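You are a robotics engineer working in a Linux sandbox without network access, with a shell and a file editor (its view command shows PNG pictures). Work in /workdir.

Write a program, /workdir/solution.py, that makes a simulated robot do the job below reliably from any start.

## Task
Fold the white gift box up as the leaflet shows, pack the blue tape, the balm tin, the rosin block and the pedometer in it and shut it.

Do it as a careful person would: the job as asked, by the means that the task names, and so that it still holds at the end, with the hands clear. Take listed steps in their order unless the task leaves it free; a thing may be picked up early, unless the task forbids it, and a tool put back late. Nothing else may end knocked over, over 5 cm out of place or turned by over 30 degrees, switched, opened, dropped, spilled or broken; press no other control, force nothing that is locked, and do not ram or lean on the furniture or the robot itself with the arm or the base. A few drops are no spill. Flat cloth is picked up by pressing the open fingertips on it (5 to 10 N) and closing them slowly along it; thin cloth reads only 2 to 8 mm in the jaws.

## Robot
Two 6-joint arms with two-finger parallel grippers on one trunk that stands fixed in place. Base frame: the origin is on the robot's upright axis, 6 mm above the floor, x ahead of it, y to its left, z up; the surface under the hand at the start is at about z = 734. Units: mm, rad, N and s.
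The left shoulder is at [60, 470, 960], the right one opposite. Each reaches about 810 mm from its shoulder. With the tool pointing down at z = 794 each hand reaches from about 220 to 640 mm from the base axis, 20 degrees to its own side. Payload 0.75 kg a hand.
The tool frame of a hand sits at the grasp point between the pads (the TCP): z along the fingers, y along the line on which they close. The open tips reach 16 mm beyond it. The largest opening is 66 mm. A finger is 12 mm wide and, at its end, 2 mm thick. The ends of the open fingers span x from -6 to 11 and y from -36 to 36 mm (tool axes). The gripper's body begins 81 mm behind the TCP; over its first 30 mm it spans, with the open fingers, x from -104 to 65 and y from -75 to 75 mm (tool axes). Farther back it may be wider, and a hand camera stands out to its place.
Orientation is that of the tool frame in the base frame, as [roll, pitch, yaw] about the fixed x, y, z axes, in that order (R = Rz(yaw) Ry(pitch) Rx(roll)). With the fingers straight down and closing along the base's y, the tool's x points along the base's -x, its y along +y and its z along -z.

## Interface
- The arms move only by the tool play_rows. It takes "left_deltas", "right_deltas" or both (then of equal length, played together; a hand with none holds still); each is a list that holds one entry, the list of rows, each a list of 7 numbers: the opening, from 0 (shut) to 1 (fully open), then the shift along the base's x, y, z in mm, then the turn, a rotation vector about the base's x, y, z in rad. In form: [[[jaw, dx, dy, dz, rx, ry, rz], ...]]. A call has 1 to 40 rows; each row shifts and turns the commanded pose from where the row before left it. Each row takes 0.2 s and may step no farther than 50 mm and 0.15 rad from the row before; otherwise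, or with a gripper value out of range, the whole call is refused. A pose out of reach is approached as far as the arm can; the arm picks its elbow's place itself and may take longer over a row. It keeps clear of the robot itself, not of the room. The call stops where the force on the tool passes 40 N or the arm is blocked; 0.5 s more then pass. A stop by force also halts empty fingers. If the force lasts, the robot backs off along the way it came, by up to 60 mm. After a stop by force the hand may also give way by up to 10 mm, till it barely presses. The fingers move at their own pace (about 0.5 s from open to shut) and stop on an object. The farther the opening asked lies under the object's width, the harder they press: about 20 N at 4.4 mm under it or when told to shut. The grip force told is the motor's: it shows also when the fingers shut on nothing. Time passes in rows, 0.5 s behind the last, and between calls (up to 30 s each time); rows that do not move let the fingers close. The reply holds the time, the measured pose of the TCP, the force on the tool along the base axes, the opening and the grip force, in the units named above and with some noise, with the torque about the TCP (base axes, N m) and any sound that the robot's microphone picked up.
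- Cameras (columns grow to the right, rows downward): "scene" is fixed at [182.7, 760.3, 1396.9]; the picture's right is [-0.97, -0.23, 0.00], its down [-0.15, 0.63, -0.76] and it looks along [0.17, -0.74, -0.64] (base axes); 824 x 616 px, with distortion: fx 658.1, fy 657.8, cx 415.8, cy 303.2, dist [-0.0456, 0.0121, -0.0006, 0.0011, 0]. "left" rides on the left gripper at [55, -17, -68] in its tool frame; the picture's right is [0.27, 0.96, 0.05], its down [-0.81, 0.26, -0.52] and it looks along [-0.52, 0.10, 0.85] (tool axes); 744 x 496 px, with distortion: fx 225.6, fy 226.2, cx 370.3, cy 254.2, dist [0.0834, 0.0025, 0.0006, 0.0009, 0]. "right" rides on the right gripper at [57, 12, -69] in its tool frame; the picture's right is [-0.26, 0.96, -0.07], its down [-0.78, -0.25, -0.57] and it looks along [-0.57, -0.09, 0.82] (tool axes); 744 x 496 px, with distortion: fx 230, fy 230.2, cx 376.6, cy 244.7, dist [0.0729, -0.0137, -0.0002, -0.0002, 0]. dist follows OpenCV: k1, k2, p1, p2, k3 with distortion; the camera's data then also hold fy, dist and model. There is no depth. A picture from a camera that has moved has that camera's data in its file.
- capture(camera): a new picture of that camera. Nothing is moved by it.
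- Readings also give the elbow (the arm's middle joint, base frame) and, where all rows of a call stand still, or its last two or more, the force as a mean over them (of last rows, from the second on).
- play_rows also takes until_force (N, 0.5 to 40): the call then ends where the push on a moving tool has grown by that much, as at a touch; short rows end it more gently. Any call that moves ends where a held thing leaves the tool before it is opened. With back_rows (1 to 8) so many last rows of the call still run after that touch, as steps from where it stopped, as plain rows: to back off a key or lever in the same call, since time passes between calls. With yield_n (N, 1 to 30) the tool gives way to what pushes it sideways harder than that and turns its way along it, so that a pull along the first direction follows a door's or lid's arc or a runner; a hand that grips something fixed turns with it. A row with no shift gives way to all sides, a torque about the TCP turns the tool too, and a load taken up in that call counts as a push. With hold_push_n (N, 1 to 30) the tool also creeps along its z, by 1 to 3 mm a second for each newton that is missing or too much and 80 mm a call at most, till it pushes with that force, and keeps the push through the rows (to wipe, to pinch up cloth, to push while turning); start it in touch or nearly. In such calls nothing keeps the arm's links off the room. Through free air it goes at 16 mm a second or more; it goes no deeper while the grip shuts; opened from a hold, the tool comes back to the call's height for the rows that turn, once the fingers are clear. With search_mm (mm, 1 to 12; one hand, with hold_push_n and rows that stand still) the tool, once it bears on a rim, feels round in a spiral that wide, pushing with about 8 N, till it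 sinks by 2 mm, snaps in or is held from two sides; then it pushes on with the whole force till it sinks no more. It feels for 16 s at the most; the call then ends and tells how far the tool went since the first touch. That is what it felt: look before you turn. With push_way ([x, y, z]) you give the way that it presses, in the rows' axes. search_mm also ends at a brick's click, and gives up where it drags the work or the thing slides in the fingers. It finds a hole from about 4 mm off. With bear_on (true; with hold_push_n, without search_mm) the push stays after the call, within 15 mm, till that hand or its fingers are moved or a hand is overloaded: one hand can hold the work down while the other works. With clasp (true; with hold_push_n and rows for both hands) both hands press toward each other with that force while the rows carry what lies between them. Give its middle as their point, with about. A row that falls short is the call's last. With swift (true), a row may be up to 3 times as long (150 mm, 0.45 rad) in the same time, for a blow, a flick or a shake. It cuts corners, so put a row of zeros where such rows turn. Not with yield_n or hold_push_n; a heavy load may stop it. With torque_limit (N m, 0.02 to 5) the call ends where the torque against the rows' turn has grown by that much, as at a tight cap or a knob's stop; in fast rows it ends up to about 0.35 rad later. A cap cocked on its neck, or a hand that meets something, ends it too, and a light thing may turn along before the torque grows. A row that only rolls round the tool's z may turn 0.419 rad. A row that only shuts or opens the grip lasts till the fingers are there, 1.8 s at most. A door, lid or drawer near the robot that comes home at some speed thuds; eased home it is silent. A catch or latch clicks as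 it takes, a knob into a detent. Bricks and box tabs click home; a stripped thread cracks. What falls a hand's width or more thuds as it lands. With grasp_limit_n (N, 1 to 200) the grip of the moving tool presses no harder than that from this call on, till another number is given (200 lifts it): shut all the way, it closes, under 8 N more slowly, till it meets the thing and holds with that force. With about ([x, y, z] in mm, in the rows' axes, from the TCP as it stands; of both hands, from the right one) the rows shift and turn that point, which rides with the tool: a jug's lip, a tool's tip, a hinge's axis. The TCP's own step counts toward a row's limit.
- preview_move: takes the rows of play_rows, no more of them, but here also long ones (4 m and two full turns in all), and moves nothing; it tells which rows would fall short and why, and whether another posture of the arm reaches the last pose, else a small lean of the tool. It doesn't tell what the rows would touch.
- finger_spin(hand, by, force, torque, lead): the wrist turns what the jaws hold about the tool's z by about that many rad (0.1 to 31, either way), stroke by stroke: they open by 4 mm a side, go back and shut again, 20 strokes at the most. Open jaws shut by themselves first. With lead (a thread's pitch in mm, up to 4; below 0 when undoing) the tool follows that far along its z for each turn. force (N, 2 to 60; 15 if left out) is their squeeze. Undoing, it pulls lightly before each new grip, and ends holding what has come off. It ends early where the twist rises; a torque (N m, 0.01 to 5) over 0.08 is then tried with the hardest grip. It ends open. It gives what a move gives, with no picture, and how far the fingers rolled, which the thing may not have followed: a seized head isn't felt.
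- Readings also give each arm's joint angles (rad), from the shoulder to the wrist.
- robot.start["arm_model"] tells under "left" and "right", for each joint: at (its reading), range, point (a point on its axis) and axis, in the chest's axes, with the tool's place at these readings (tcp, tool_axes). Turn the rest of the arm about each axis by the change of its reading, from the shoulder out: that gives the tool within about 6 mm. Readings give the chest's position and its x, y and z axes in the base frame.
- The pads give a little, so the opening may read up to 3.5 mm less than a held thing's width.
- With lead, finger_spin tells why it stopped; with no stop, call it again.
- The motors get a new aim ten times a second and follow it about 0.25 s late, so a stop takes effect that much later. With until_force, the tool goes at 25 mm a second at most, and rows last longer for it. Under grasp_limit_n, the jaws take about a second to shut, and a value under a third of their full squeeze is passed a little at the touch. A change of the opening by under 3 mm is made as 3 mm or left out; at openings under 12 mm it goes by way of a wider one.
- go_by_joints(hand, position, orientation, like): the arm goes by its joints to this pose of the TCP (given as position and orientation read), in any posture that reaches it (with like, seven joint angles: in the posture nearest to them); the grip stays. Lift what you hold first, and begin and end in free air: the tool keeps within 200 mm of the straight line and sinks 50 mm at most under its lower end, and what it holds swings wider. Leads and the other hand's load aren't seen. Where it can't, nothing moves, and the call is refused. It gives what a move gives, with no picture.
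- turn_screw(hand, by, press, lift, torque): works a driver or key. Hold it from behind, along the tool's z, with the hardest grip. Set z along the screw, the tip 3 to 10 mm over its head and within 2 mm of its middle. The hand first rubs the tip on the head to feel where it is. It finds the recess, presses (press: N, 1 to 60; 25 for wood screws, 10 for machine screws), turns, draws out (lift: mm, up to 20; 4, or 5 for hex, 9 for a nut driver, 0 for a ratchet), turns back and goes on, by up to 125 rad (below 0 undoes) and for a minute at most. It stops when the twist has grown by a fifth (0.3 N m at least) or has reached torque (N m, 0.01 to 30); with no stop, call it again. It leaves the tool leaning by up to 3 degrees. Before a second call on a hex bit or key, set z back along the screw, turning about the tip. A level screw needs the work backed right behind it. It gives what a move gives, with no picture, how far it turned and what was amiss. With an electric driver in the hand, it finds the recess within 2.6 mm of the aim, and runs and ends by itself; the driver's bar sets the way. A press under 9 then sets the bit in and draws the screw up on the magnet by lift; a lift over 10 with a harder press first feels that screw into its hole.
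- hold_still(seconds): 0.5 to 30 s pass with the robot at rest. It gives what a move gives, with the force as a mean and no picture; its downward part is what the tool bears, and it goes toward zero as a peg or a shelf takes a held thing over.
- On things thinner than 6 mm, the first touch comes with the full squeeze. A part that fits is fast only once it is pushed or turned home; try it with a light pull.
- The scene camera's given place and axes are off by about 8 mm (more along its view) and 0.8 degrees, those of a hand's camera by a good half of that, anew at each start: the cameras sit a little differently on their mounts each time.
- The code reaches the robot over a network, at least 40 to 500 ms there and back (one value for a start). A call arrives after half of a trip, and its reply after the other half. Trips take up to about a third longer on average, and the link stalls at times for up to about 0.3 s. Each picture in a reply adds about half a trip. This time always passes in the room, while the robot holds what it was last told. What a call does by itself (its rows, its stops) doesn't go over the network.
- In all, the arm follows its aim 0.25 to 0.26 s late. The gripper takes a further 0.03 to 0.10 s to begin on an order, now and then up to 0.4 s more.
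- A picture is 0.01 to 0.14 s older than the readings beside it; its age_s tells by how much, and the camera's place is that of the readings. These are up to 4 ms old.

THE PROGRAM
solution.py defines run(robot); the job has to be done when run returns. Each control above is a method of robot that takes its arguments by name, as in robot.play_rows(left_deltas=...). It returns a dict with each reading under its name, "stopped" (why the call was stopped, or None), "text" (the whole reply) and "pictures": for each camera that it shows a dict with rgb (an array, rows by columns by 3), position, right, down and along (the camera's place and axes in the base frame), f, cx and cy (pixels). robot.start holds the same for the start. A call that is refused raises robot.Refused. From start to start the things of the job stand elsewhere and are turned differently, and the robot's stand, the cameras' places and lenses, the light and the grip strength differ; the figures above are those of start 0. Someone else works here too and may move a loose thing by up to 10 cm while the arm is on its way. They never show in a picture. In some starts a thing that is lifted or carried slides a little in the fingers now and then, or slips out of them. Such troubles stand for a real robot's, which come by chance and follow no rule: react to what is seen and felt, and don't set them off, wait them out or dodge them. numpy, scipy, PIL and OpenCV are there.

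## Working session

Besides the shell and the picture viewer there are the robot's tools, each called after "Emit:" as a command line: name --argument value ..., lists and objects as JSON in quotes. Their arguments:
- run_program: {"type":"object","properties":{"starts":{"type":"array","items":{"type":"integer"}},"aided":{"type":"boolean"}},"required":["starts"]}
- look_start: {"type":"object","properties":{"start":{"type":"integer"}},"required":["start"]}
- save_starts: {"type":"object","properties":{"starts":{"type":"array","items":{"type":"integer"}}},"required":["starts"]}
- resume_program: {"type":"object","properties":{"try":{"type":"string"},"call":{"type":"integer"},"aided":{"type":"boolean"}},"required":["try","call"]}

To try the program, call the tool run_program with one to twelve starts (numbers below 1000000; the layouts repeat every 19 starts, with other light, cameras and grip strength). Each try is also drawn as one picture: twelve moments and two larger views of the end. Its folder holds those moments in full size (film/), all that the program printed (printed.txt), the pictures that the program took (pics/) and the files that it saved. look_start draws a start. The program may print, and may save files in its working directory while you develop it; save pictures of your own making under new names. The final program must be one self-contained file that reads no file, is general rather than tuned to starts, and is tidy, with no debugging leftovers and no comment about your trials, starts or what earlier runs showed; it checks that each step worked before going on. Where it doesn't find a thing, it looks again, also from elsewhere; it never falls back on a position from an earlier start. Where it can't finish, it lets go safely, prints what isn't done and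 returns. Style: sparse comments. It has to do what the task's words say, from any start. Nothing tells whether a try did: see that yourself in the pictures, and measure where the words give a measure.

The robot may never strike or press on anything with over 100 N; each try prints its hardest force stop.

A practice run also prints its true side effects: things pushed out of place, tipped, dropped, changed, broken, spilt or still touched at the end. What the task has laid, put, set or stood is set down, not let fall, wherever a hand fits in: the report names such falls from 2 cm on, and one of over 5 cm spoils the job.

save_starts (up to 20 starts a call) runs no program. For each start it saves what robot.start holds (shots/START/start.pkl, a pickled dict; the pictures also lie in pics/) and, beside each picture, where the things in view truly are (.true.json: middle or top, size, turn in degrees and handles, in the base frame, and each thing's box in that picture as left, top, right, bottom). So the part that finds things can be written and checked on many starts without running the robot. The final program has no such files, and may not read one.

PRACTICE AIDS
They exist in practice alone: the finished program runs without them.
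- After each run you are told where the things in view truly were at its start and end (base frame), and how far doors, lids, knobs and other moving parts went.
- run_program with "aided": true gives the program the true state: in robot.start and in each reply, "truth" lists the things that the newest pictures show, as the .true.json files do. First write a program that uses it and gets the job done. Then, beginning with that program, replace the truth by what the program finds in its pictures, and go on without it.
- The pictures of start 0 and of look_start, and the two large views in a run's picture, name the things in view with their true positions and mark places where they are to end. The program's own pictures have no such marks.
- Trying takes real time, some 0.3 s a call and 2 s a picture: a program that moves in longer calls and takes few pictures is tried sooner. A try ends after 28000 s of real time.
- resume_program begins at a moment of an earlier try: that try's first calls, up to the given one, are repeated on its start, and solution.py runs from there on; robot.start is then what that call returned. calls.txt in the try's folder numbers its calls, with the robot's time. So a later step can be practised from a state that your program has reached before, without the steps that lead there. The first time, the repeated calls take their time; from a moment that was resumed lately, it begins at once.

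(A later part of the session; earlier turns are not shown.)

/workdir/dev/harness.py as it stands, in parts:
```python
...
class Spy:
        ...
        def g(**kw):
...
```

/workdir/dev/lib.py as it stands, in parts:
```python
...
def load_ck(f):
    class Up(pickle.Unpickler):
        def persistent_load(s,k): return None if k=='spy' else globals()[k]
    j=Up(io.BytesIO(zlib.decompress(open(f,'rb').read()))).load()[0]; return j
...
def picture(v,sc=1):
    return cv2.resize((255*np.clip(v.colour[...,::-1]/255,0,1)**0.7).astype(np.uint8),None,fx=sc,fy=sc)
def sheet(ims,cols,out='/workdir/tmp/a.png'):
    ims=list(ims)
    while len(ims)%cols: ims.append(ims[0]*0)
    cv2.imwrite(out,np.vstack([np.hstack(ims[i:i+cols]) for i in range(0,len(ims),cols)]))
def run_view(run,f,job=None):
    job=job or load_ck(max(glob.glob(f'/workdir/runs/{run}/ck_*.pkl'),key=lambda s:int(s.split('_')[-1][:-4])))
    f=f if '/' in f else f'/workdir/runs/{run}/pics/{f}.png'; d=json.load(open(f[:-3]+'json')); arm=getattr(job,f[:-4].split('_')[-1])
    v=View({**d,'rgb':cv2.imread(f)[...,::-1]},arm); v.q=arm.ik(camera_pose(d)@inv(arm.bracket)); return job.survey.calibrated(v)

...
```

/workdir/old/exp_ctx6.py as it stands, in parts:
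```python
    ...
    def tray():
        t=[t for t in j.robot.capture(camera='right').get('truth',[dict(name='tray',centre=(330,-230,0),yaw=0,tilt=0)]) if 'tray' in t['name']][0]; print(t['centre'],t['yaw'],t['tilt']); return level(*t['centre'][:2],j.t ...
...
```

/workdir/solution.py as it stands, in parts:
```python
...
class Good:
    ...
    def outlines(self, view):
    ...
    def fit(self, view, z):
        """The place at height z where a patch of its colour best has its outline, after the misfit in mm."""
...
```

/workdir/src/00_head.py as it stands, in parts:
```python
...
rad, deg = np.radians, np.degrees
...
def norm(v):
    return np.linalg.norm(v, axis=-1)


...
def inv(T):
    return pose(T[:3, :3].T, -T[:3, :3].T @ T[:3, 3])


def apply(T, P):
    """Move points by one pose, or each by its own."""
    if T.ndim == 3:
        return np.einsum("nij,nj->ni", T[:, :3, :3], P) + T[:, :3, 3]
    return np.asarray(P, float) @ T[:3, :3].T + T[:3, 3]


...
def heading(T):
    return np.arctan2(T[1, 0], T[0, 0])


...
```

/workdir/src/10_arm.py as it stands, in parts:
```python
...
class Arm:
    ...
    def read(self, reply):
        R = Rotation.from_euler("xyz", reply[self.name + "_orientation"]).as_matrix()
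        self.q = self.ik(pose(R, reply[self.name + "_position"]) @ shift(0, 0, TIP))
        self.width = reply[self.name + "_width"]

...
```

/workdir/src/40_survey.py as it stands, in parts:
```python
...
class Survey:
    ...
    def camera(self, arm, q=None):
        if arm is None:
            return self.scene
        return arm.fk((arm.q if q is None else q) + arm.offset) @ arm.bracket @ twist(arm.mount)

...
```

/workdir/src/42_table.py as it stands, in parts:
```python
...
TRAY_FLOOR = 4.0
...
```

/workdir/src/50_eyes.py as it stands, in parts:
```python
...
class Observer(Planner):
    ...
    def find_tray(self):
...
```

```bash
cd /workdir && ls runs/085_start90/pics | tail -4; grep -c capture runs/085_start90/calls.txt; n=$(awk '$1<=633 && /capture/' runs/085_start90/calls.txt | wc -l); echo $n; ls runs/085_start90/pics/*$n* runs/085_start90/pics/633* 2>/dev/null; sed -n 40,80p dev/lib.py | cut -c1-220; cat src/20_view.py | sed -n 1,75p
```

```text
808_left.json
808_left.png
809_right.json
809_right.png
173
143
runs/085_start90/pics/633_right.json
runs/085_start90/pics/633_right.png
    tr=truth(s); t=Table.__new__(Table); t.z=tr['white gift box']['centre'][2]-1.5; at=lambda n:level(*tr[n]['centre'][:2],t.z,rad(tr[n]['yaw']))
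    t.cells=np.insert(np.moveaxis(np.indices(t.SIZE),0,-1)*t.CELL+t.CORNER,2,t.z,-1); t.tray=at('gift goods tray'); t.to_edge=np.full(t.SIZE,99.)
    foot=outside(apply(inv(at('gift box leaflet')@shift(0,60,0)),t.cells),vec(215,132))<0 if 'gift box leaflet' in tr else outside(apply(inv(at('white gift box')@shift(362,100,0)),t.cells),vec(132,215))<0
    t.to_things=t.depth(~foot); t.leaflet=t.leaning_sheet(t.cells[foot]); return t
import functools
@functools.lru_cache(None)
def sums(run):
    f=f'/workdir/runs/{run}/sums.pkl'
    if not os.path.exists(f): pickle.dump({int(cv2.imread(p).sum()):p for p in glob.glob(f'/workdir/runs/{run}/pics/*.png')},open(f,'wb'))
    return pickle.load(open(f,'rb'))
def mkbox(d): return d and Box(d['place'],d['angles'])
def records(run):
    out=[]
    for r in pickle.load(open(f'/workdir/runs/{run}/data.pkl','rb')):
        r.update(run=run,prior=mkbox(r['prior']),true=mkbox(r['true']),est=mkbox(r['est']),kind=r['kind'].strip()); out.append(r)
    return out
def rviews(r):
    vs=[]
    for raw,cal in r['views']:
        f=sums(r['run'])[raw['rgb']]; v=View({**raw,'rgb':cv2.imread(f)[...,::-1]}); v.calibrate(*cal); v.file=f; vs.append(v)
    return vs
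SHORT={'left side':'Ls','right side':'Rs','left front ear':'Lf','right front ear':'Rf','left back ear':'Lb','right back ear':'Rb','front':'F','top':'T','inner':'I','back':'B','lid':'lid','left wing':'Lw','right wing':'Rw
def show(b): return ' '.join(f'{s}={b.angles[n]:.0f}' for n,s in SHORT.items() if abs(b.angles[n])>1.5)
def wire(im,v,box,col,sc=1):
    for n in PANELS:
        o=np.insert(np.array(PANELS[n][3],float),2,0,1); P=np.vstack([np.linspace(a,b,8) for a,b in zip(o,np.roll(o,-1,0))])
        cv2.polylines(im,[np.int32((v.pixels(apply(box.frame(n),P))+.5)*sc*16-8)],True,col,1,cv2.LINE_AA,4)
def picture(v,sc=1):
    return cv2.resize((255*np.clip(v.colour[...,::-1]/255,0,1)**0.7).astype(np.uint8),None,fx=sc,fy=sc)
def sheet(ims,cols,out='/workdir/tmp/a.png'):
    ims=list(ims)
    while len(ims)%cols: ims.append(ims[0]*0)
    cv2.imwrite(out,np.vstack([np.hstack(ims[i:i+cols]) for i in range(0,len(ims),cols)]))
def run_view(run,f,job=None):
    job=job or load_ck(max(glob.glob(f'/workdir/runs/{run}/ck_*.pkl'),key=lambda s:int(s.split('_')[-1][:-4])))
    f=f if '/' in f else f'/workdir/runs/{run}/pics/{f}.png'; d=json.load(open(f[:-3]+'json')); arm=getattr(job,f[:-4].split('_')[-1])
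    v=View({**d,'rgb':cv2.imread(f)[...,::-1]},arm); v.q=arm.ik(camera_pose(d)@inv(arm.bracket)); return job.survey.calibrated(v)

_refine=Tracker.refine
def _r(t,*a):
    r=_refine(t,*a); t.q=tuple(map(int,r[1:])); return r

# ---------------------------------------------------------------- pictures

def camera_pose(picture):
    axes = np.column_stack([picture["right"], picture["down"], picture["along"]])
    return pose(Rotation.from_matrix(axes).as_matrix(), picture["position"])


class View:
    """One picture, with the joints of the arm that took it."""

    def __init__(self, picture, arm=None):
        self.rgb = cv2.GaussianBlur(np.asarray(picture["rgb"], np.float32), (0, 0), 0.7)
        self.red = self.rgb[..., 0]
        self.focal = vec(picture["f"], picture.get("fy", picture["f"]))
        self.centre = vec(picture["cx"], picture["cy"])
        self.dist = np.asarray(picture.get("dist", np.zeros(5)), float)
        self.arm, self.q = arm, arm and arm.q

    def calibrate(self, camera, white, table):
        """Set the camera's pose, take out its colour cast, and mark what is table and what is white."""
        self.camera, self.eye = camera, camera[:3, 3]
        self.colour = self.rgb * (white.mean() / white).astype(np.float32)
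        self.light = self.colour.max(-1)
        self.tint, green = tint(self.colour), tint(table / white * 200)
        smooth = cv2.GaussianBlur(self.tint, (0, 0), 1)
        self.green = (smooth @ green / (green @ green)).astype(np.float32)
        plain = (abs(smooth @ unit(green[::-1] * (1, -1))) < 0.16) & (self.light > 50)
        self.table = plain & (self.green > 0.6) & (self.green < 2.6)
        self.white = plain & (abs(self.green) < 0.45)

    def pixels(self, P):
        return self.project(apply(inv(self.camera), P))

    def at(self, image, P):
        """The image's values where the points show, and 0 for those out of view."""
        uv = np.round(self.pixels(P)).astype(int)
        inside = np.clip(uv, 0, np.subtract(image.shape[1::-1], 1))
        return (image[inside[..., 1], inside[..., 0]].T * (uv == inside).all(-1).T).T

    def project(self, P):
        k1, k2, p1, p2, k3 = self.dist
        flat = P[..., :2] / np.maximum(P[..., 2:], 1e-3)
        x, y = np.moveaxis(flat, -1, 0)
        r2 = x * x + y * y
        k = 1 + r2 * (k1 + r2 * (k2 + r2 * k3))
        bent = np.stack([x * k + 2 * p1 * x * y + p2 * (r2 + 2 * x * x),
                         y * k + p1 * (r2 + 2 * y * y) + 2 * p2 * x * y], -1)
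        return np.where(r2[..., None] < 4, bent, np.clip(flat, -20, 20) * 2) * self.focal + self.centre

    def rays(self, uv):
        bent = (np.asarray(uv, float).reshape(-1, 1, 2) - self.centre) / self.focal
        flat = cv2.undistortPointsIter(bent, np.eye(3), self.dist, None, None, (cv2.TERM_CRITERIA_COUNT, 20, 0))
        return unit(np.insert(flat[:, 0], 2, 1, 1)) @ self.camera[:3, :3].T


def tint(rgb):
    return np.log((rgb[..., 1:] + 2) / (rgb[..., :1] + 2))


def sample(image, uv):
    return ndimage.map_coordinates(image, [uv[..., 1], uv[..., 0]], order=1, cval=np.nan)


def edge_normals(view, P, along, outward):
    uv = view.project(P)
    n = unit(view.project(P + 0.1 * along) - uv)[:, ::-1] * [-1, 1]
    return uv, n * np.sign((n * (view.project(P + 0.1 * outward) - uv)).sum(1))[:, None]


def peaks(rows, k):
    """The peak of each row over the offsets k, favouring the middle: whether there is one, where, and its height."""
    j = (rows * np.exp(-0.5 * (k / k[-1]) ** 2)).argmax(1)
    a, b, c = (rows[np.arange(len(j)), np.clip(j + i, 0, len(k) - 1)] for i in (-1, 0, 1))
    return (j > 0) & (j < len(k) - 1), k[j] + np.clip(0.25 * (c - a) / np.maximum(2 * b - a - c, 1e-3), -0.75, 0.75), b
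```

```bash
cd /workdir && cat > tmp/s22.py <<'E'
exec(open('/workdir/dev/lib.py').read())
run='085_start90'; j=load_ck(f'/workdir/runs/{run}/ck_633.pkl'); g=j.goods[0]; ims=[]
fs=sorted(glob.glob(f'/workdir/runs/{run}/pics/6[5-9]*_right.png'))
for f in fs:
    v=run_view(run,f,j)
    if v.eye[2]<950: continue
    m,T=g.fit(v,j.ground+TRAY_FLOOR)
    if abs(T[0,3]-303)<4:
        im=picture(v,1.5); allo=list(g.outlines(v))
        for o in allo:
            g.outlines=lambda v:[o]; m,T=g.fit(v,j.ground+TRAY_FLOOR); print(f[-13:],round(m,2),T[:3,3])
            if m<3: cv2.polylines(im,[np.int32(o*1.5)],True,(255,0,0))
        del g.outlines; sheet([im],1); break
E
python3 tmp/s22.py
```

```text
684_right.png inf [0. 0. 0.]
684_right.png inf [0. 0. 0.]
684_right.png inf [0. 0. 0.]
684_right.png inf [0. 0. 0.]
684_right.png 1.16 [421.7  54.4 751.8]
684_right.png 1.11 [303.5 -37.3 751.8]
684_right.png inf [0. 0. 0.]
684_right.png inf [0. 0. 0.]
684_right.png inf [0. 0. 0.]
684_right.png 1.17 [421.7  55.1 751.8]
684_right.png inf [0. 0. 0.]
684_right.png 5.08 [421.5  53.7 751.8]
```

View /workdir/tmp/a.png

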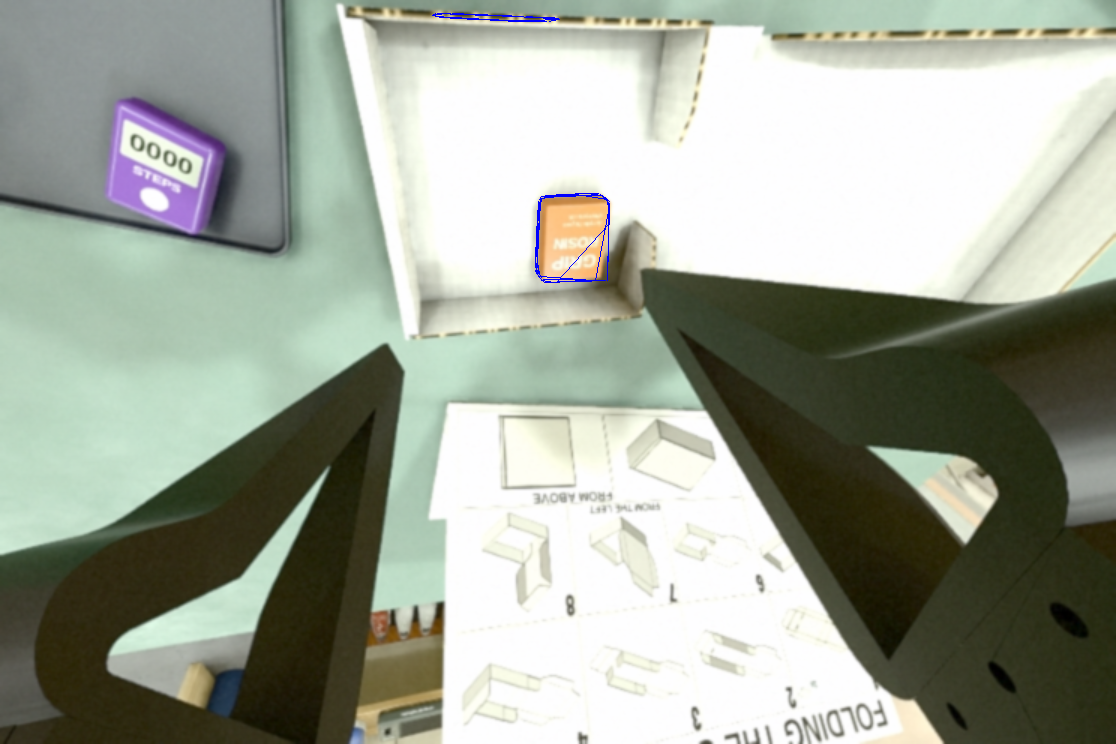

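```bash
cd /workdir && cat > tmp/s23.py <<'E'
exec(open('/workdir/dev/lib.py').read())
import sys
for d in sorted(glob.glob('/workdir/runs/085_*')+glob.glob('/workdir/runs/079_*')):
    run=d.split('/')[-1]
    if run=='079_start71': continue
    cks=sorted(glob.glob(d+'/ck_*.pkl'),key=lambda s:int(s.split('_')[-1][:-4])); j=[x for x in map(load_ck,cks[-6:]) if x.stage=='pack'][-1]
    o=''; n=0
    for f in sorted(glob.glob(d+'/pics/*_right.png'),key=lambda s:-int(s.split('/')[-1].split('_')[0]))[:32]:
        dd=json.load(open(f[:-3]+'json')); e=np.array(dd['position'])
        if abs(norm(e-j.tray[:3,3])-290)>12: continue
        v=run_view(run,f,j); g=v.camera@inv(j.right.bracket)@j.right.gaze
        if norm(apply(inv(g),j.tray[:3,3])[:2])>40: continue
        T=j.table.find_tray([v],j.tray); n+=1
        o+=' None' if T is None else f' ({T[0,3]-j.tray[0,3]:.0f},{T[1,3]-j.tray[1,3]:.0f},{deg(heading(inv(j.tray)@T)):.0f})'
        if n==4: break
    print(run,o)
E
python3 tmp/s23.py
```

```text
079_start57  (5,0,0) (5,0,0) None None
079_start60  (10,-5,4) (5,-5,0) (5,-5,0) (5,-5,0)
079_start62  (0,5,-0) (0,5,-0) (0,0,-0) (0,0,-0)
079_start63  (0,-5,0) (0,-5,0) (0,-5,0) (0,-5,0)
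079_start64  (5,0,2) (5,5,2) (5,0,2) (5,0,4)
079_start66  (0,0,0) (0,0,0) (0,0,0) (0,0,0)
079_start67  (0,5,8) (5,5,2) (5,5,2) (5,0,2)
079_start70  (10,-5,-2) (5,0,-2) (5,0,-2) (5,0,-2)
079_start72  (0,-5,18) (0,-5,18) (0,-5,18) None
079_start74  (-5,0,0) (-5,0,0) (-5,0,0) (-5,0,0)
079_start75  (0,-5,-0) (0,-5,-0) (0,-5,-0) (0,-5,-0)
085_start77  (10,0,-4) (10,0,-4) (5,0,-4) (10,0,-6)
085_start78  (10,0,-4) (10,0,-4) (10,0,-4) (10,0,-4)
085_start80  (0,10,6) (10,5,-2) (5,5,0) (5,5,0)
085_start81  (10,0,-10) (10,0,-10) (10,5,-10) (10,0,-10)
085_start84  (5,0,-2) (5,-5,-2) (0,0,-2) (0,-5,-2)
085_start86  (5,5,-0) (5,5,-0) (5,10,-0) (0,0,2)
085_start87  (20,0,-8) (20,-5,-8) (15,-10,-8) (15,-10,-6)
085_start88  (5,-10,-6) (0,-10,-6) (0,-10,-6) (5,-10,-6)
085_start90  (5,-5,0) (5,-5,0) (5,-5,0) (5,-5,0)
085_start91  (-5,0,0) (-5,0,0) (-5,0,0) (-5,0,0)
085_start92  (-5,-5,0) (0,-5,0) (-5,-5,0) (-5,-5,0)
085_start94  (10,40,16) (10,40,16) (5,35,16) (5,35,16)
```

```bash
cd /workdir && wc -l src/*.py && cat src/00_head.py src/10_arm.py
```

```text
  102 src/00_head.py
  265 src/10_arm.py
  123 src/20_view.py
  114 src/30_box.py
   74 src/40_survey.py
   98 src/42_table.py
   63 src/43_goods.py
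  122 src/44_track.py
  177 src/45_room.py
  205 src/50_eyes.py
  373 src/60_folds.py
  276 src/70_job.py
   14 src/80_run.py
 2006 total
"""Fold a flat mailer box, pack four goods in it and shut it, with two soft arms."""
import re
from collections import namedtuple
from contextlib import contextmanager, suppress
from functools import partial
from itertools import groupby, product

import cv2
import numpy as np
from scipy import ndimage
from scipy.spatial import cKDTree
from scipy.spatial.distance import cdist
from scipy.spatial.transform import Rotation

X, Y, Z = np.eye(3)
HANDS = ("left", "right")
rad, deg = np.radians, np.degrees


class Failed(Exception):
    """A step could not be done."""


# ---------------------------------------------------------------- geometry

def vec(*v):
    return np.array(v, float)


def norm(v):
    return np.linalg.norm(v, axis=-1)


def unit(v):
    v = np.asarray(v, float)
    return v / np.maximum(norm(v), 1e-9)[..., None]


def rot(w):
    return cv2.Rodrigues(np.asarray(w, float))[0]


def rotvec(R):
    return Rotation.from_matrix(R).as_rotvec()


def pose(R=np.eye(3), p=(0, 0, 0)):
    T = np.eye(4)
    T[:3, :3], T[:3, 3] = R, p
    return T


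def shift(*p):
    return pose(p=p)


def twist(x):
    return pose(rot(x[:3]), x[3:6])


def untwist(T):
    return np.r_[rotvec(T[:3, :3]), T[:3, 3]]


def inv(T):
    return pose(T[:3, :3].T, -T[:3, :3].T @ T[:3, 3])


def apply(T, P):
    """Move points by one pose, or each by its own."""
    if T.ndim == 3:
        return np.einsum("nij,nj->ni", T[:, :3, :3], P) + T[:, :3, 3]
    return np.asarray(P, float) @ T[:3, :3].T + T[:3, 3]


def turn(point, axis, degrees):
    R = rot(np.asarray(axis, float) * rad(degrees))
    return pose(R, point - R @ point)


def level(x, y, z, yaw):
    return pose(rot(Z * yaw), (x, y, z))


def heading(T):
    return np.arctan2(T[1, 0], T[0, 0])


def blend(A, B, t):
    R = rot(rotvec(B[:3, :3] @ A[:3, :3].T) * t) @ A[:3, :3]
    return pose(R, A[:3, 3] + (B[:3, 3] - A[:3, 3]) * t)


def gap(A, B):
    return norm(B[:3, 3] - A[:3, 3]), norm(rotvec(B[:3, :3] @ A[:3, :3].T))


def tool(p, spin=0, lean=(0, 0)):
    """Fingertips at p, pointing down. The jaws close along y turned by spin degrees;
    the hand's body leans toward +x and +y by the two lean angles."""
    return pose(rot(rad([-lean[1], lean[0], 0])) @ rot(Z * rad(spin)) @ rot(Y * np.pi), p)


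# ---------------------------------------------------------------- arms

UPPER, FORE, HAND, BEND = 305.85, 300.0, 215.74, 0.19595
TIP = 16.0
OPEN = 66.0
FREE = np.zeros(6)
DEAD_BAND = vec(3, 19, 7, 2.5, 6, 4) * 1e-3
STIFFNESS = vec(300, 265, 227, 78, 37, 30)
SAG = vec(0, -3.4, -2.6, -3, -3, 0) * 1e-3


def lowest_corner(T):
    return np.r_[np.tanh(T[2, :2] * -8) * (6, 2), 0]


class Arm:
    """Kinematics, calibration and friction model of one arm. Poses are those of the fingertips."""

    busy = False

    def __init__(self, name, start):
        model = start["arm_model"][name]
        self.name = name
        self.side = 1 if name == "left" else -1
        self.shoulder = np.add(model["point"][1], start["chest position"])
        self.limits = np.array(model["range"])[[0, 1, 3, 4, 5, 6]] + [0.07, -0.07]
        self.limits[2], self.limits[4, 0] = (0.42, 2.62), 0.16
        self.offset = np.zeros(6)
        self.read(start)
        self.bracket = inv(self.fk(self.q)) @ camera_pose(start["pictures"][name])
        self.mount = np.zeros(6)
        self.jaw = self.width
        # How each joint lags its aim: by a dead band, by sag under weight, and by a drifting rest.
        self.servo = np.r_[DEAD_BAND, SAG, np.zeros(6)]
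        self.servo_cov = np.diag(np.r_[0.2 * DEAD_BAND, SAG * [0, 0.15, 0.4, 1, 1, 0], np.zeros(6)] ** 2)
        self.lose_aim()

    def read(self, reply):
        R = Rotation.from_euler("xyz", reply[self.name + "_orientation"]).as_matrix()
        self.q = self.ik(pose(R, reply[self.name + "_position"]) @ shift(0, 0, TIP))
        self.width = reply[self.name + "_width"]

    def lose_aim(self):
        self.goal, self.way, self.force, self.synced = self.q, np.zeros(6), FREE, False
        self.aim = self.fk(self.q + self.lag_terms(self.q) @ self.servo)

    def chain(self, q):
        A = rot(Z * q[0])
        elbow = self.shoulder + A @ rot(Y * (q[1] + BEND))[:, 2] * UPPER
        B = A @ rot(Y * (q[1] + q[2]))
        wrist = elbow + B[:, 2] * FORE
        C = B @ rot(Z * q[3])
        R = C @ rot(Y * q[4]) @ rot(Z * q[5])
        axes = np.array([Z, A[:, 1], A[:, 1], B[:, 2], C[:, 1], R[:, 2]])
        points = np.array([self.shoulder, self.shoulder, elbow, wrist, wrist, wrist])
        return pose(R, wrist + R[:, 2] * HAND), axes, points

    def fk(self, q):
        return self.chain(q)[0]

    def ik(self, T):
        w = T[:3, 3] - T[:3, 2] * HAND - self.shoulder
        d = min(norm(w), UPPER + FORE - 1e-3)
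        waist, slope = np.arctan2(w[1], w[0]), np.arccos(w[2] / norm(w))
        upper = slope - np.arccos((UPPER ** 2 + d * d - FORE ** 2) / (2 * UPPER * d)) - BEND
        fore = slope + np.arccos((FORE ** 2 + d * d - UPPER ** 2) / (2 * FORE * d))
        M = (rot(Z * waist) @ rot(Y * fore)).T @ T[:3, :3]
        return vec(waist, upper, fore - upper, np.arctan2(M[1, 2], M[0, 2]),
                   np.arccos(np.clip(M[2, 2], -1, 1)), np.arctan2(M[2, 1], -M[2, 0]))

    def joints(self, T):
        return self.ik(T) - self.offset

    def margin(self, q):
        return min((q - self.limits[:, 0]).min(), (self.limits[:, 1] - q).min())

    @property
    def rest(self):
        return tool((330, 300 * self.side, 1020), -30 * self.side)

    @property
    def gaze(self):
        """The middle of the camera's free view, between the fingertips and the picture's top, in tool-like axes."""
        _, y, z = inv(self.bracket)[:3, 3]
        return self.bracket @ pose(rot(X * (0.78 - np.arctan2(y, z)) / 2) @ rot(Z * -np.pi / 2))

    @property
    def at(self):
        return self.fk(self.q + self.offset)

    @property
    def target(self):
        return self.fk(self.goal + self.offset)

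    def lag_terms(self, q):
        T, axes, points = self.chain(q)
        weights = ((2, 7.8, (points[1] + 2 * points[2]) / 3), (3, 7.4, 0.4 * points[2] + 0.6 * points[3]),
                   (6, 7.0, apply(T, (-20, 0, -121))))
        load = sum((np.arange(6) < joints) * (axes * np.cross(middle - points, -Z * weight)).sum(1) / 1000
                   for joints, weight, middle in weights)
        return np.hstack([np.diag(self.way), np.diag(load), np.eye(6)])

    def strain(self, q, force):
        """How far the joints' goals lie beyond q when the fingertips exert this force and torque (N mm)."""
        T, axes, points = self.chain(q)
        return (np.c_[np.cross(axes, T[:3, 3] - points), axes] / 1000 / STIFFNESS[:, None]) @ force

    @property
    def push(self):
        """The force at the fingertips, from how far the joints are held back."""
        held = self.goal + self.strain(self.goal, self.force) - self.q
        return np.linalg.lstsq(self.strain(self.q, np.eye(6, 3)), held, rcond=None)[0]

    def learn_lag(self, moved):
        self.servo_cov[12:, 12:] += np.eye(6) * (0.0004 + 0.001 * min(moved, 0.5)) ** 2
        sliding = abs(self.way) > 0.99
        H = self.lag_terms(self.q)[sliding]
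        miss = (self.ik(self.aim) - self.q)[sliding] - H @ self.servo
        S = H @ self.servo_cov @ H.T + np.eye(len(H)) * 0.0025 ** 2
        gain = self.servo_cov @ H.T @ np.linalg.inv(S)
        self.servo += gain @ miss
        self.servo_cov -= gain @ H @ self.servo_cov

    def aims(self, q, force):
        """Aims that bring the joints to q; where a joint reverses, its dead band is taken up first."""
        old, new, before = self.goal + self.strain(self.goal, self.force), q + self.strain(q, force), self.way
        self.way = np.clip(before + (new - old) / 0.0004, -1, 1)
        reverses = (abs(self.way - before) * DEAD_BAND).max() > 0.009
        steps = [old, new] if reverses and abs(new - old).max() < 0.05 else [new]
        self.goal, self.force = q, force
        return [self.fk(s + self.lag_terms(s) @ self.servo) for s in steps]

    def row(self, T, jaw):
        A, B = self.aim @ shift(0, 0, -TIP), T @ shift(0, 0, -TIP)
        self.aim, self.jaw = T, jaw
        return np.r_[np.clip(jaw / OPEN, 0, 1), B[:3, 3] - A[:3, 3], rotvec(B[:3, :3] @ A[:3, :3].T)].tolist()

    def line(self, stops, step):
        """Samples along straight lines through stops: a pose, or with it a jaw and a force to exert."""
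        last, samples = (self.target, self.jaw, self.force), []
        for stop in stops:
            stop = stop if isinstance(stop, tuple) else (stop,)
            stop += (None, last[1], FREE)[len(stop):]
            stop = stop[0], stop[1], np.r_[stop[2], FREE][:6]
            mm, angle = gap(last[0], stop[0])
            n = int(max(mm / step, angle / min(0.1, step * 0.02), abs(stop[1] - last[1]) / step / 2,
                        norm((stop[2] - last[2])[:3]) / 4, 0.01) + 0.999)
            samples += [(self.joints(blend(last[0], stop[0], t)), last[1] + (stop[1] - last[1]) * t,
                         last[2] + (stop[2] - last[2]) * t) for t in np.arange(1, n + 1) / n]
            last = stop
        return samples

    def sweep(self, ways, jaw):
        samples = []
        for a, b in zip([self.goal] + ways, ways):
            n = int(max(abs(b - a).max() / 0.11, gap(self.fk(a), self.fk(b))[0] / 28) + 0.99)
            samples += [a + (b - a) * t for t in np.arange(1, n + 1) / max(n, 1)]
        samples = [self.goal] + samples + [ways[-1]]
        samples[-2] = 0.3 * samples[max(-3, -len(samples))] + 0.7 * ways[-1]
        return [(q, jaw, FREE) for q in samples[1:]]


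class Rig:
    """Plays joint paths on the robot."""

    def __init__(self, robot):
        self.robot, self.clicks = robot, 0
        self.left, self.right = self.arms = [Arm(name, robot.start) for name in HANDS]

    def play(self, paths, free=True, **options):
        for arm, path in paths.items():
            if min(arm.margin(q) for q, *_ in path) < min(0, arm.margin(arm.goal)) - 0.02:
                raise Failed(f"a pose is out of the {arm.name} arm's reach")
        began = {arm: arm.goal for arm in paths}
        ahead, last = [], {arm: arm.aim for arm in paths}
        for i in range(max(map(len, paths.values())) + 1):
            now = {arm: path[min(i, len(path) - 1)] for arm, path in paths.items()}
            aims = {arm: arm.aims(*now[arm][::2]) for arm in paths}
            for k in range(-max(map(len, aims.values())), 0):
                last = {arm: a[k] if len(a) >= -k else last[arm] for arm, a in aims.items()}
                ahead.append({arm: (last[arm], now[arm][1]) for arm in paths})
        while ahead:
            ahead = self.send(self.in_short_steps(ahead), options)
        for arm in paths:
            if free and arm.synced:
                arm.learn_lag(abs(arm.goal - began[arm]).max())

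    def move(self, arm, *stops, step=12, free=True, **options):
        self.play({arm: arm.line(stops, step)}, free, **options)

    def work(self, arm, *stops, step=3, **options):
        self.move(arm, *stops, step=step, free=False, **options)

    def swing(self, arm, ways, jaw):
        self.play({arm: arm.sweep(ways, jaw)}, arm.synced)
        if not arm.synced:
            self.sync(arm)

    def settle(self, arm, within=1.5):
        goal = arm.goal
        for _ in range(3):
            if gap(arm.at, arm.target)[0] < within:
                break
            arm.goal = np.where(abs(goal - arm.q) > 0.0015, arm.q, goal)
            self.play({arm: [(goal, arm.jaw, arm.force)]})

    def grip(self, arm, jaw, **options):
        """Shut the jaws at rest; open them with a slight rise, which keeps the robot's aim where it is."""
        q = arm.joints(shift(0, 0, 0.8) @ arm.target) if jaw > arm.jaw else arm.goal
        self.play({arm: [(arm.goal + (q - arm.goal) * t, jaw, arm.force) for t in (0.4, 0.7, 1)]}, False, **options)

    def sync(self, arm):
        self.anchor(arm)
        if arm.synced:
            arm.goal, arm.way = arm.q, np.zeros(6)

    def send(self, aims, options):
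        """Play aims and give back those still to do. Card that snaps through in the jaws makes both hands go slack."""
        rows = {arm.name + "_deltas": [[arm.row(*aim[arm]) for aim in aims[:40]]] for arm in aims[0]}
        reply = self.robot.play_rows(**rows, **options)
        for arm in self.arms:
            arm.read(reply)
        self.clicks += reply["text"].count("click")
        snapped = re.search(r"row (\d+) \(\w+ hand\): the held thing left", reply["text"])
        holders = [arm for arm in self.arms if arm.force[2] < -15]
        slack = any(arm not in aims[0] and norm(reply[arm.name + "_wrist_force"]) < 9 for arm in holders)
        if snapped or (slack and not reply["stopped"]):
            row = int(snapped[1]) if snapped else len(aims[:40])
            rest = [{**{arm: (arm.aim, arm.jaw) for arm in self.arms}, **aim} for aim in aims[row - 1:]]
            for arm in self.arms:
                arm.aim, arm.synced = arm.fk(arm.q), False
                if arm not in holders:
                    self.anchor(arm)
            return [{a: (blend(a.aim, T, t), jaw) for a, (T, jaw) in rest[0].items()} for t in (0.4, 0.7)] + rest
        if reply["stopped"]:
            for arm in self.arms:
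                arm.lose_aim()
            raise Failed(f"a move was cut short ({reply['stopped']})")
        for arm in self.arms:
            if f"{arm.name} hand out of reach" in reply["text"]:
                arm.aim, arm.synced = arm.fk(arm.q + arm.lag_terms(arm.q) @ arm.servo), False
        return aims[40:]

    def anchor(self, arm):
        """Rows are relative, so give the robot one absolute aim. It refuses close to the other hand."""
        T = arm.aim @ shift(0, 0, -TIP)
        angles = Rotation.from_matrix(T[:3, :3]).as_euler("xyz")
        try:
            arm.read(self.robot.go_by_joints(hand=arm.name, position=T[:3, 3].tolist(), orientation=angles.tolist()))
            arm.synced = True
        except self.robot.Refused:
            arm.synced = False

    def in_short_steps(self, aims):
        steps, last = [], {arm: arm.aim for arm in self.arms}
        for aim in aims:
            n = int(max((gap(last[arm], T) / vec(42, 0.145)).max() for arm, (T, _) in aim.items())) + 1
            steps += [{arm: (blend(last[arm], T, (i + 1) / n), jaw) for arm, (T, jaw) in aim.items()} for i in range(n)]
            last = {arm: T for arm, (T, _) in aim.items()}
        return steps

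    def dwell(self, seconds):
        self.robot.hold_still(seconds=seconds)
```

```bash
cd /workdir && cat src/43_goods.py src/70_job.py src/80_run.py
```

```text
# ---------------------------------------------------------------- the goods

class Good:
    """A thing to pack: the range of its hue, and the half sizes, corner radius and heights of its coloured part."""

    def __init__(self, name, hues, half, radius, heights, width):
        self.name, self.hues, self.half, self.radius, self.heights = name, hues, vec(*half), radius, heights
        self.width, self.round = width, radius > 10
        self.place = self.view = self.packed = None

    def outlines(self, view):
        hue, saturation, light = cv2.split(cv2.cvtColor(view.colour, cv2.COLOR_RGB2HSV))
        low, high = self.hues
        for least in (0.22, 0.4, 0.65):
            mask = ((hue - low) % 360 < high - low) & (saturation > least) & (saturation * light > 24)
            mask = cv2.morphologyEx(mask.astype(np.uint8), cv2.MORPH_CLOSE, np.ones((3, 3)))
            for contour in cv2.findContours(mask, cv2.RETR_LIST, cv2.CHAIN_APPROX_NONE)[0]:
                hull = cv2.convexHull(contour)[:, 0]
                if cv2.contourArea(contour, True) < -100 and (hull > 0).all() and (hull + 1 < mask.shape[::-1]).all():
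                    yield np.vstack([np.linspace(a, b, int(norm(b - a) / 2) + 1, endpoint=False)
                                     for a, b in zip(hull, np.roll(hull, 1, 0))])

    def fit(self, view, z):
        """The place at height z where a patch of its colour best has its outline, after the misfit in mm."""
        fits = [(np.inf, np.eye(4))]
        for outline in self.outlines(view):
            rays = view.rays(outline)
            if rays[:, 2].max() > -0.45:
                continue
            P = np.array([view.eye + rays * (z + h - view.eye[2]) / rays[:, 2:] for h in self.heights])
            middle = shift(*P.mean((0, 1))[:2], z)

            def miss(x):
                return outside(apply(inv(middle @ level(*x[:2], 0, x[2])), P), self.half, self.radius).min(0) - x[3]

            for yaw in (0,) if self.round else (-1, 0, 1):
                x, r, _ = solve(miss, vec(0, 0, yaw, 0), vec(20, 20, 2, 0.3), 1.5, 8)
                fits.append((abs(r).mean() + abs(x[3]) / 3, middle @ level(*x[:2], 0, x[2])))
        return min(fits, key=lambda fit: fit[0])

    def find(self, views, z):
        """One view finds it lying flat at height z. Two also find it where it rests on something else."""
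        best, least = None, (1.4, 3.5)[len(views) - 1]
        for height in range(0, 21, 5) if views[1:] else (0,):
            misfits, places = zip(*(self.fit(view, z + height) for view in views))
            cost = np.mean(misfits) + gap(places[0], places[-1])[0] / 4 + 0.4 * (height > 0)
            if cost < least:
                best, least = places[-1], cost
        if best is not None:
            self.place, self.view = best, views[-1]
        return best is not None

    def distance(self, P):
        return outside(apply(inv(self.place), P), self.half, self.radius) - (self.width / 2 - self.half[0])


def all_goods():
    return [Good("rosin block", (-5, 45), (22.5, 27.5), 1, (0, 10, 20), 45),
            Good("balm tin", (95, 165), (21.5, 21.5), 21.5, (20,), 49),
            Good("blue tape", (195, 240), (22.5, 22.5), 22.5, (0, 10, 20), 45),
            Good("pedometer", (250, 305), (20, 27), 4, (0, 9, 18), 40)]


# ---------------------------------------------------------------- the job

# A fold is done once its panel stands at the least angle and its tabs have clicked.
# After tells what angles the stroke usually leaves.
Fold = namedtuple("Fold", "stroke hand panel least after play tabs", defaults=[Folder.stroke, 0])

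FRONT = [Fold(Folder.start_side, "left", "left side", 6, {"left side": 13}),
         Fold(Folder.start_side, "right", "right side", 6, {"right side": 10, "left side": 20}),
         Fold(Folder.fold_side, "right", "left side", 68, {"left side": 87, "left front ear": -18, "left back ear": -18}),
         Fold(Folder.fold_side, "left", "right side", 68, {"right side": 87, "right front ear": -12, "right back ear": -12}),
         Fold(Folder.fold_ear, "right", "left front ear", 76, {"left front ear": 86}),
         Fold(Folder.fold_ear, "right", "right front ear", 76, {"right front ear": 86}),
         Fold(Folder.straighten_side, "right", "left side", 84, {"left side": 87}),
         Fold(Folder.straighten_side, "left", "right side", 84, {"right side": 87}),
         Fold(Folder.start_front, "left", "front", 14, {"front": 22}),
         Fold(Folder.roll_front, "right", "inner", 80, {"front": 90, "top": 82, "inner": 97}, tabs=2)]
BACK = [Fold(Folder.fold_ear, "left", "left back ear", 76, {"left back ear": 87}),
        Fold(Folder.fold_ear, "left", "right back ear", 76, {"right back ear": 87}),
        Fold(Folder.raise_lid, "left", "back", 30, {"back": 42, "lid": 12}, Folder.tip_and_lift)]
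LID = [Fold(Folder.bend, "left", "right wing", 84, {"right wing": 89}),
       Fold(Folder.bend, "left", "left wing", 84, {"left wing": 89, "flap": -18}),
       Fold(Folder.bend, "left", "flap", 62, {"flap": 70, "back": 24})]
SPOTS = (35, 35), (-35, 35), (35, -33), (-35, -33)


class Job(Folder):
    STAGES = {"find_blank": "finding the box", "map_table": "finding the tray", "make_room": "laying the box out",
              "recalibrate": "measuring the box", "fold_front": "folding the sides and the front",
              "fold_back": "folding the back", "fold_lid": "folding the wings and the flap",
              "pack": "packing the goods", "return_tray": "putting the tray back", "shut": "shutting the lid"}

    def crowding(self, P, trays):
        """The cost of having the box's low points P close to other things."""
        rooms = [self.table.read(self.table.to_things, P)] + [outside(apply(inv(T), P), TRAY) for T in trays]
        return 3 * sum(tight(room.min(), 25) for room in rooms)

    def choices(self, fold):
        return fold.stroke(self, getattr(self, fold.hand), fold.panel)

    def burdens(self, folds, trays, more=()):
        """What makes it hard to do the folds, and more strokes, where the box is."""
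        now, P = self.box, self.box.balls()[:, :3]
        yield self.crowding(P[P[:, 2] < self.ground + 20], trays) + 3 * tight(P[:, 0].min() - TRUNK_X, 25)
        yield 3 * tight(self.table.read(self.table.to_edge, now.place[None, :3, 3])[0] - 94, 25)
        for fold in folds:
            if self.box.angles[fold.panel] < fold.least:
                yield self.weigh(*self.choices(fold))[1]
                self.box = self.box.folded(**fold.after)
        for stroke in more:
            yield self.weigh(*stroke())[1]

    def station(self, wish, *work):
        """The place near the wished one with the least burden for the work, and its cost."""
        now, tried = self.box, set()
        best, least = np.zeros(3), np.inf
        straight, slanted = np.array([0 * X, X, Y, Z, -X, -Y, -Z]), np.array([*product((0, 1, -1), repeat=3)])
        for steps, enough in ((3 * straight, 0.9), (straight, 0.9), (slanted * (1, 4, 1), 3 + len(work[0]) / 5)):
            while least > enough and (fresh := [offset for offset in best + steps if tuple(offset) not in tried]):
                offset = fresh[0]
                tried.add(tuple(offset))
                self.box = Box(shift(*offset[:2] * 10, 0) @ wish @ pose(rot(Z * offset[2] * 0.05)), now.angles)
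                if (cost := sum_below(self.burdens(*work), least) + (norm(offset) / 7) ** 2) < least:
                    best, least, place = offset, cost, self.box.place
        self.box = now
        return place, least

    def wish(self, x, y, yaw):
        return level(x, y, self.box.place[2, 3], rad(yaw))

    def bring_box(self, goal, within):
        for _ in range(4):
            mm, angle = gap(self.box.place, goal)
            if max(mm, 200 * angle) < within:
                return
            with self.trial():
                (self.carry if self.box.angles["inner"] > 70 else self.drag)(goal)
            self.observe(("back", "lid") if self.box.angles["back"] > 5 else ())

    def make_ready(self, folds, more=()):
        """Bring the box back where it has strayed far, and shift it where the next stroke would be cramped."""
        self.bring_box(self.site, 45)
        for _ in range(3):
            now = self.box
            burden, self.box = sum(self.burdens(folds, [self.tray], more)), now
            if burden < 2:
                return
            site, least = self.station(now.place, folds, [self.tray], more)
            if least > burden - 1:
                return
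            self.site = site
            self.bring_box(site, 8)

    def move_tray(self, goal):
        def crowded(grip, *_):
            return tight(min(good.distance(grip[:3, 3]) for good in loose), 30) if loose else 0

        loose = [good for good in self.goods if not good.packed]
        for tries in range(4):
            self.find_tray()
            mm, angle = gap(self.tray, goal)
            if max(mm, 100 * angle) < 15 + 6 * tries:
                return
            if loose:
                self.find_goods(loose, self.tray)
            P, along, _ = rim(TRAY - 2, 12, TRAY_FLOOR + 0.5, 30)
            grips = [self.tray @ tool(p, deg(np.arctan2(a[1], a[0]))) for p, a in zip(P, along)]
            grips.sort(key=lambda T: abs(np.cross(T[:3, 3] - self.tray[:3, 3], goal[:3, 3] - self.tray[:3, 3])[2]))
            with self.trial():
                option, = self.choose(self.pinches(self.right, grips[:10], goal @ inv(self.tray), 22, cost=crowded))
                self.hover(option)
                self.perform(option)
                self.tray = goal
        raise Failed("the tray would not slide")

    def make_room(self):
        wish = self.wish(382, 90, 8)
        self.site, cost = self.station(wish, FRONT, [self.tray])
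        site, least = self.station(wish, FRONT, [])
        if cost > least + 2.5:
            self.site, card, outline = site, Box(site).balls()[:, :3], rim(TRAY, 12, 0)[0]

            def unfit(T):
                rooms = [self.table.read(field, apply(T, outline)) for field in (self.table.to_edge, self.table.to_things)]
                return (self.crowding(card, [T]) + tight(np.min(rooms), 30)
                        + norm(T[:2, 3] - (400, -250)) / 300)

            self.move_tray(min((shift(x, y, 0) @ self.tray for x in range(-150, 151, 15) for y in range(-360, 0, 15)), key=unfit))
        self.observe()
        self.bring_box(self.site, 20)

    def recalibrate(self):
        self.survey.new_place(self.box.place)
        self.calibrate_arms()

    def fold(self, folds):
        """Do the first fold that is not as it should be, until all are."""
        def due(i):
            missed = any(tries[k] >= max(tries[i], 1) for k in range(i + 1, len(folds)) if folds[k].panel == folds[i].panel)
            least = max(folds[i].least * (1 - 0.025 * tries[i]), 25 * missed)
            return self.box.angles[folds[i].panel] < least or self.clicks < folds[i].tabs

        names, tries = list(dict.fromkeys(name for fold in folds for name in fold.after)), [0] * len(folds)
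        while True:
            self.observe(names)
            if (i := next(filter(due, range(len(folds))), None)) is None:
                return
            fold, self.attempt = folds[i], tries[i]
            if self.attempt == 4:
                raise Failed(f"the {fold.panel} would not fold")
            tries[i] += 1
            self.make_ready([fold])
            with self.trial():
                fold.play(self, *self.choose(*self.choices(fold)))
                self.box = self.box.folded(**fold.after)

    def fold_front(self):
        self.fold(FRONT)

    def fold_back(self):
        self.site, _ = self.station(self.wish(400, 45, 12), BACK, [self.tray])
        self.bring_box(self.site, 15)
        self.fold(BACK)

    def fold_lid(self):
        self.site, _ = self.station(self.wish(390, 45, 20), LID, [self.tray])
        self.bring_box(self.site, 15)
        self.fold(LID)

    def transfers(self, good, spot):
        """Options that pick a good up and lay it on a spot in the box, with the same lean at both ends."""
        others, lid = [other for other in self.goods if other is not good], self.box.balls(["lid", "flap", "left wing"])

        def jaw(spin):
            return min(OPEN, 16 + (good.width if good.round or spin % 180 else 2 * good.half[1]))

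        def path(spin, lean, turned):
            L = pose(rot(Y * rad(lean)))
            pick = good.place @ tool((0, 0, 7), spin) @ L, jaw(spin)
            lay = self.box.place @ tool((*spot, 7 + CARD / 2), turned) @ L, jaw(spin) - 7
            return [(pick[0] @ shift(0, 0, -70), pick[1]), pick, lay, above(lay, 65)]

        def crowded(spin, *more):
            T, opening = path(spin, *more)[1]
            tips = apply(T, np.outer((-1, 1), Y * (opening / 2 + 4)))
            B = hand_balls(inv(self.box.place) @ T, opening)
            walls = tight((np.hypot(outside(B, 82), np.maximum(B[:, 2] - WALL, 0)) - B[:, 3]).min(), 9)
            return 2 * walls + 2 * sum(tight(other.distance(tips).min(), 20) for other in others) + (opening - jaw(90)) / 10

        choices = range(0, 360, 20 if good.round else 90), (0, -15, 15, -25, 25, -35, 35), (0, 90, 180, 270)
        return [option for arm in (self.arms if self.in_box(good) else [self.right])
                for option in options(arm, path, *choices, cost=crowded, avoid=lid, smooth=False)],

    def transfer(self, good, option):
        arm, planned = option.arm, good.place
        self.hover(option)
        if not good.find([good.view, self.look(arm)], self.ground + TRAY_FLOOR):
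            raise Failed(f"the {good.name} has moved")
        good.place[:3, :3] = planned[:3, :3]
        _, (A, _), (B, jaw), _ = option.path()
        self.near(arm, A @ shift(0, 0, -26))
        self.work(arm, A)
        if arm.at[2, 3] > A[2, 3] + 8:
            raise Failed(f"a finger did not get past the {good.name}")
        self.grip(arm, 0)
        width = arm.width
        if not good.width - 7 < width < jaw + 3:
            raise Failed(f"the {good.name} is not in the fingers")
        ways = []
        for t in np.linspace(0, 1, 12):
            p, q = blend(A, B, t)[:3, 3], arm.joints(A) * (1 - t) + arm.joints(B) * t
            height = np.interp(outside(apply(inv(self.box.place), p), 88), (60, 110), (66, 36))
            ways.append(pose(arm.fk(q + arm.offset)[:3, :3], p + Z * height))
        self.move(arm, ways[0])
        self.swing(arm, [arm.joints(T) for T in ways[1:]], 0)
        for step in partial(self.near, arm, B, 10), partial(self.work, arm, B), partial(self.grip, arm, width + 11):
            if abs(arm.width - width) > 6:
                raise Failed(f"the {good.name} has slipped")
            step()
        self.leave(arm, 70)

    def in_box(self, good):
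        spot = apply(inv(self.box.place), good.place[:3, 3])[:2]
        return tuple(spot) if outside(spot, 64) < 0 else None

    def free_spot(self):
        taken = [good.packed for good in self.goods if good.packed]
        return max(SPOTS, key=lambda spot: min([55, *(abs(vec(*spot) - other).max() for other in taken)]))

    def pack(self):
        self.find_goods(self.goods, self.tray)
        for good in self.goods:
            for tries in range(5):
                spot, laid = self.free_spot(), False
                self.observe(("back", "lid"))
                if self.in_box(good):
                    self.find_goods([good], self.box.place)
                else:
                    self.make_ready([], [partial(self.transfers, good, spot)])
                    self.find_goods([good], self.tray, self.box.place)
                with self.trial():
                    self.transfer(good, *self.choose(*self.transfers(good, spot)))
                    laid = True
                self.find_goods([good], self.box.place, self.tray)
                if self.in_box(good) and (laid or tries > 2):
                    good.packed = self.in_box(good)
                    break
            else:
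                raise Failed(f"the {good.name} could not be laid in the box")

    def shut(self):
        for tries in range(5):
            self.observe(("back", "lid", "flap"))
            if self.box.angles["back"] + self.box.angles["lid"] > 168:
                return
            if tries == 4:
                raise Failed("the lid would not stay shut")
            if tries:
                self.fold(LID[:2])
            self.make_ready([], [self.closings])
            with self.trial():
                self.close_lid(*self.choose(*self.closings()))
                self.box = self.box.folded(back=88, lid=93, flap=87)

    def return_tray(self):
        home = self.table.tray
        if self.tray is home:
            return
        self.observe(("back", "lid"))
        wishes = [shift(0, mm, 0) @ self.box.place for mm in range(0, 400, 10)]
        wish = min(wishes, key=lambda T: self.crowding(apply(T, GRIDS["floor"]), [home]))
        self.site, _ = self.station(wish, [], [home], [self.closings])
        self.bring_box(self.site, 10)
        self.move_tray(home)



def run(robot):
    job, todo = Job(robot), dict(Job.STAGES)
    try:
        for stage in Job.STAGES:
            getattr(job, stage)()
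            del todo[stage]
    except (Failed, robot.Refused) as trouble:
        job.let_go()
        print(f"Stopped: {trouble}. Not done: {', '.join(todo.values())}.")
    for arm in job.arms:
        with suppress(Failed, robot.Refused):
            job.park(arm)
```

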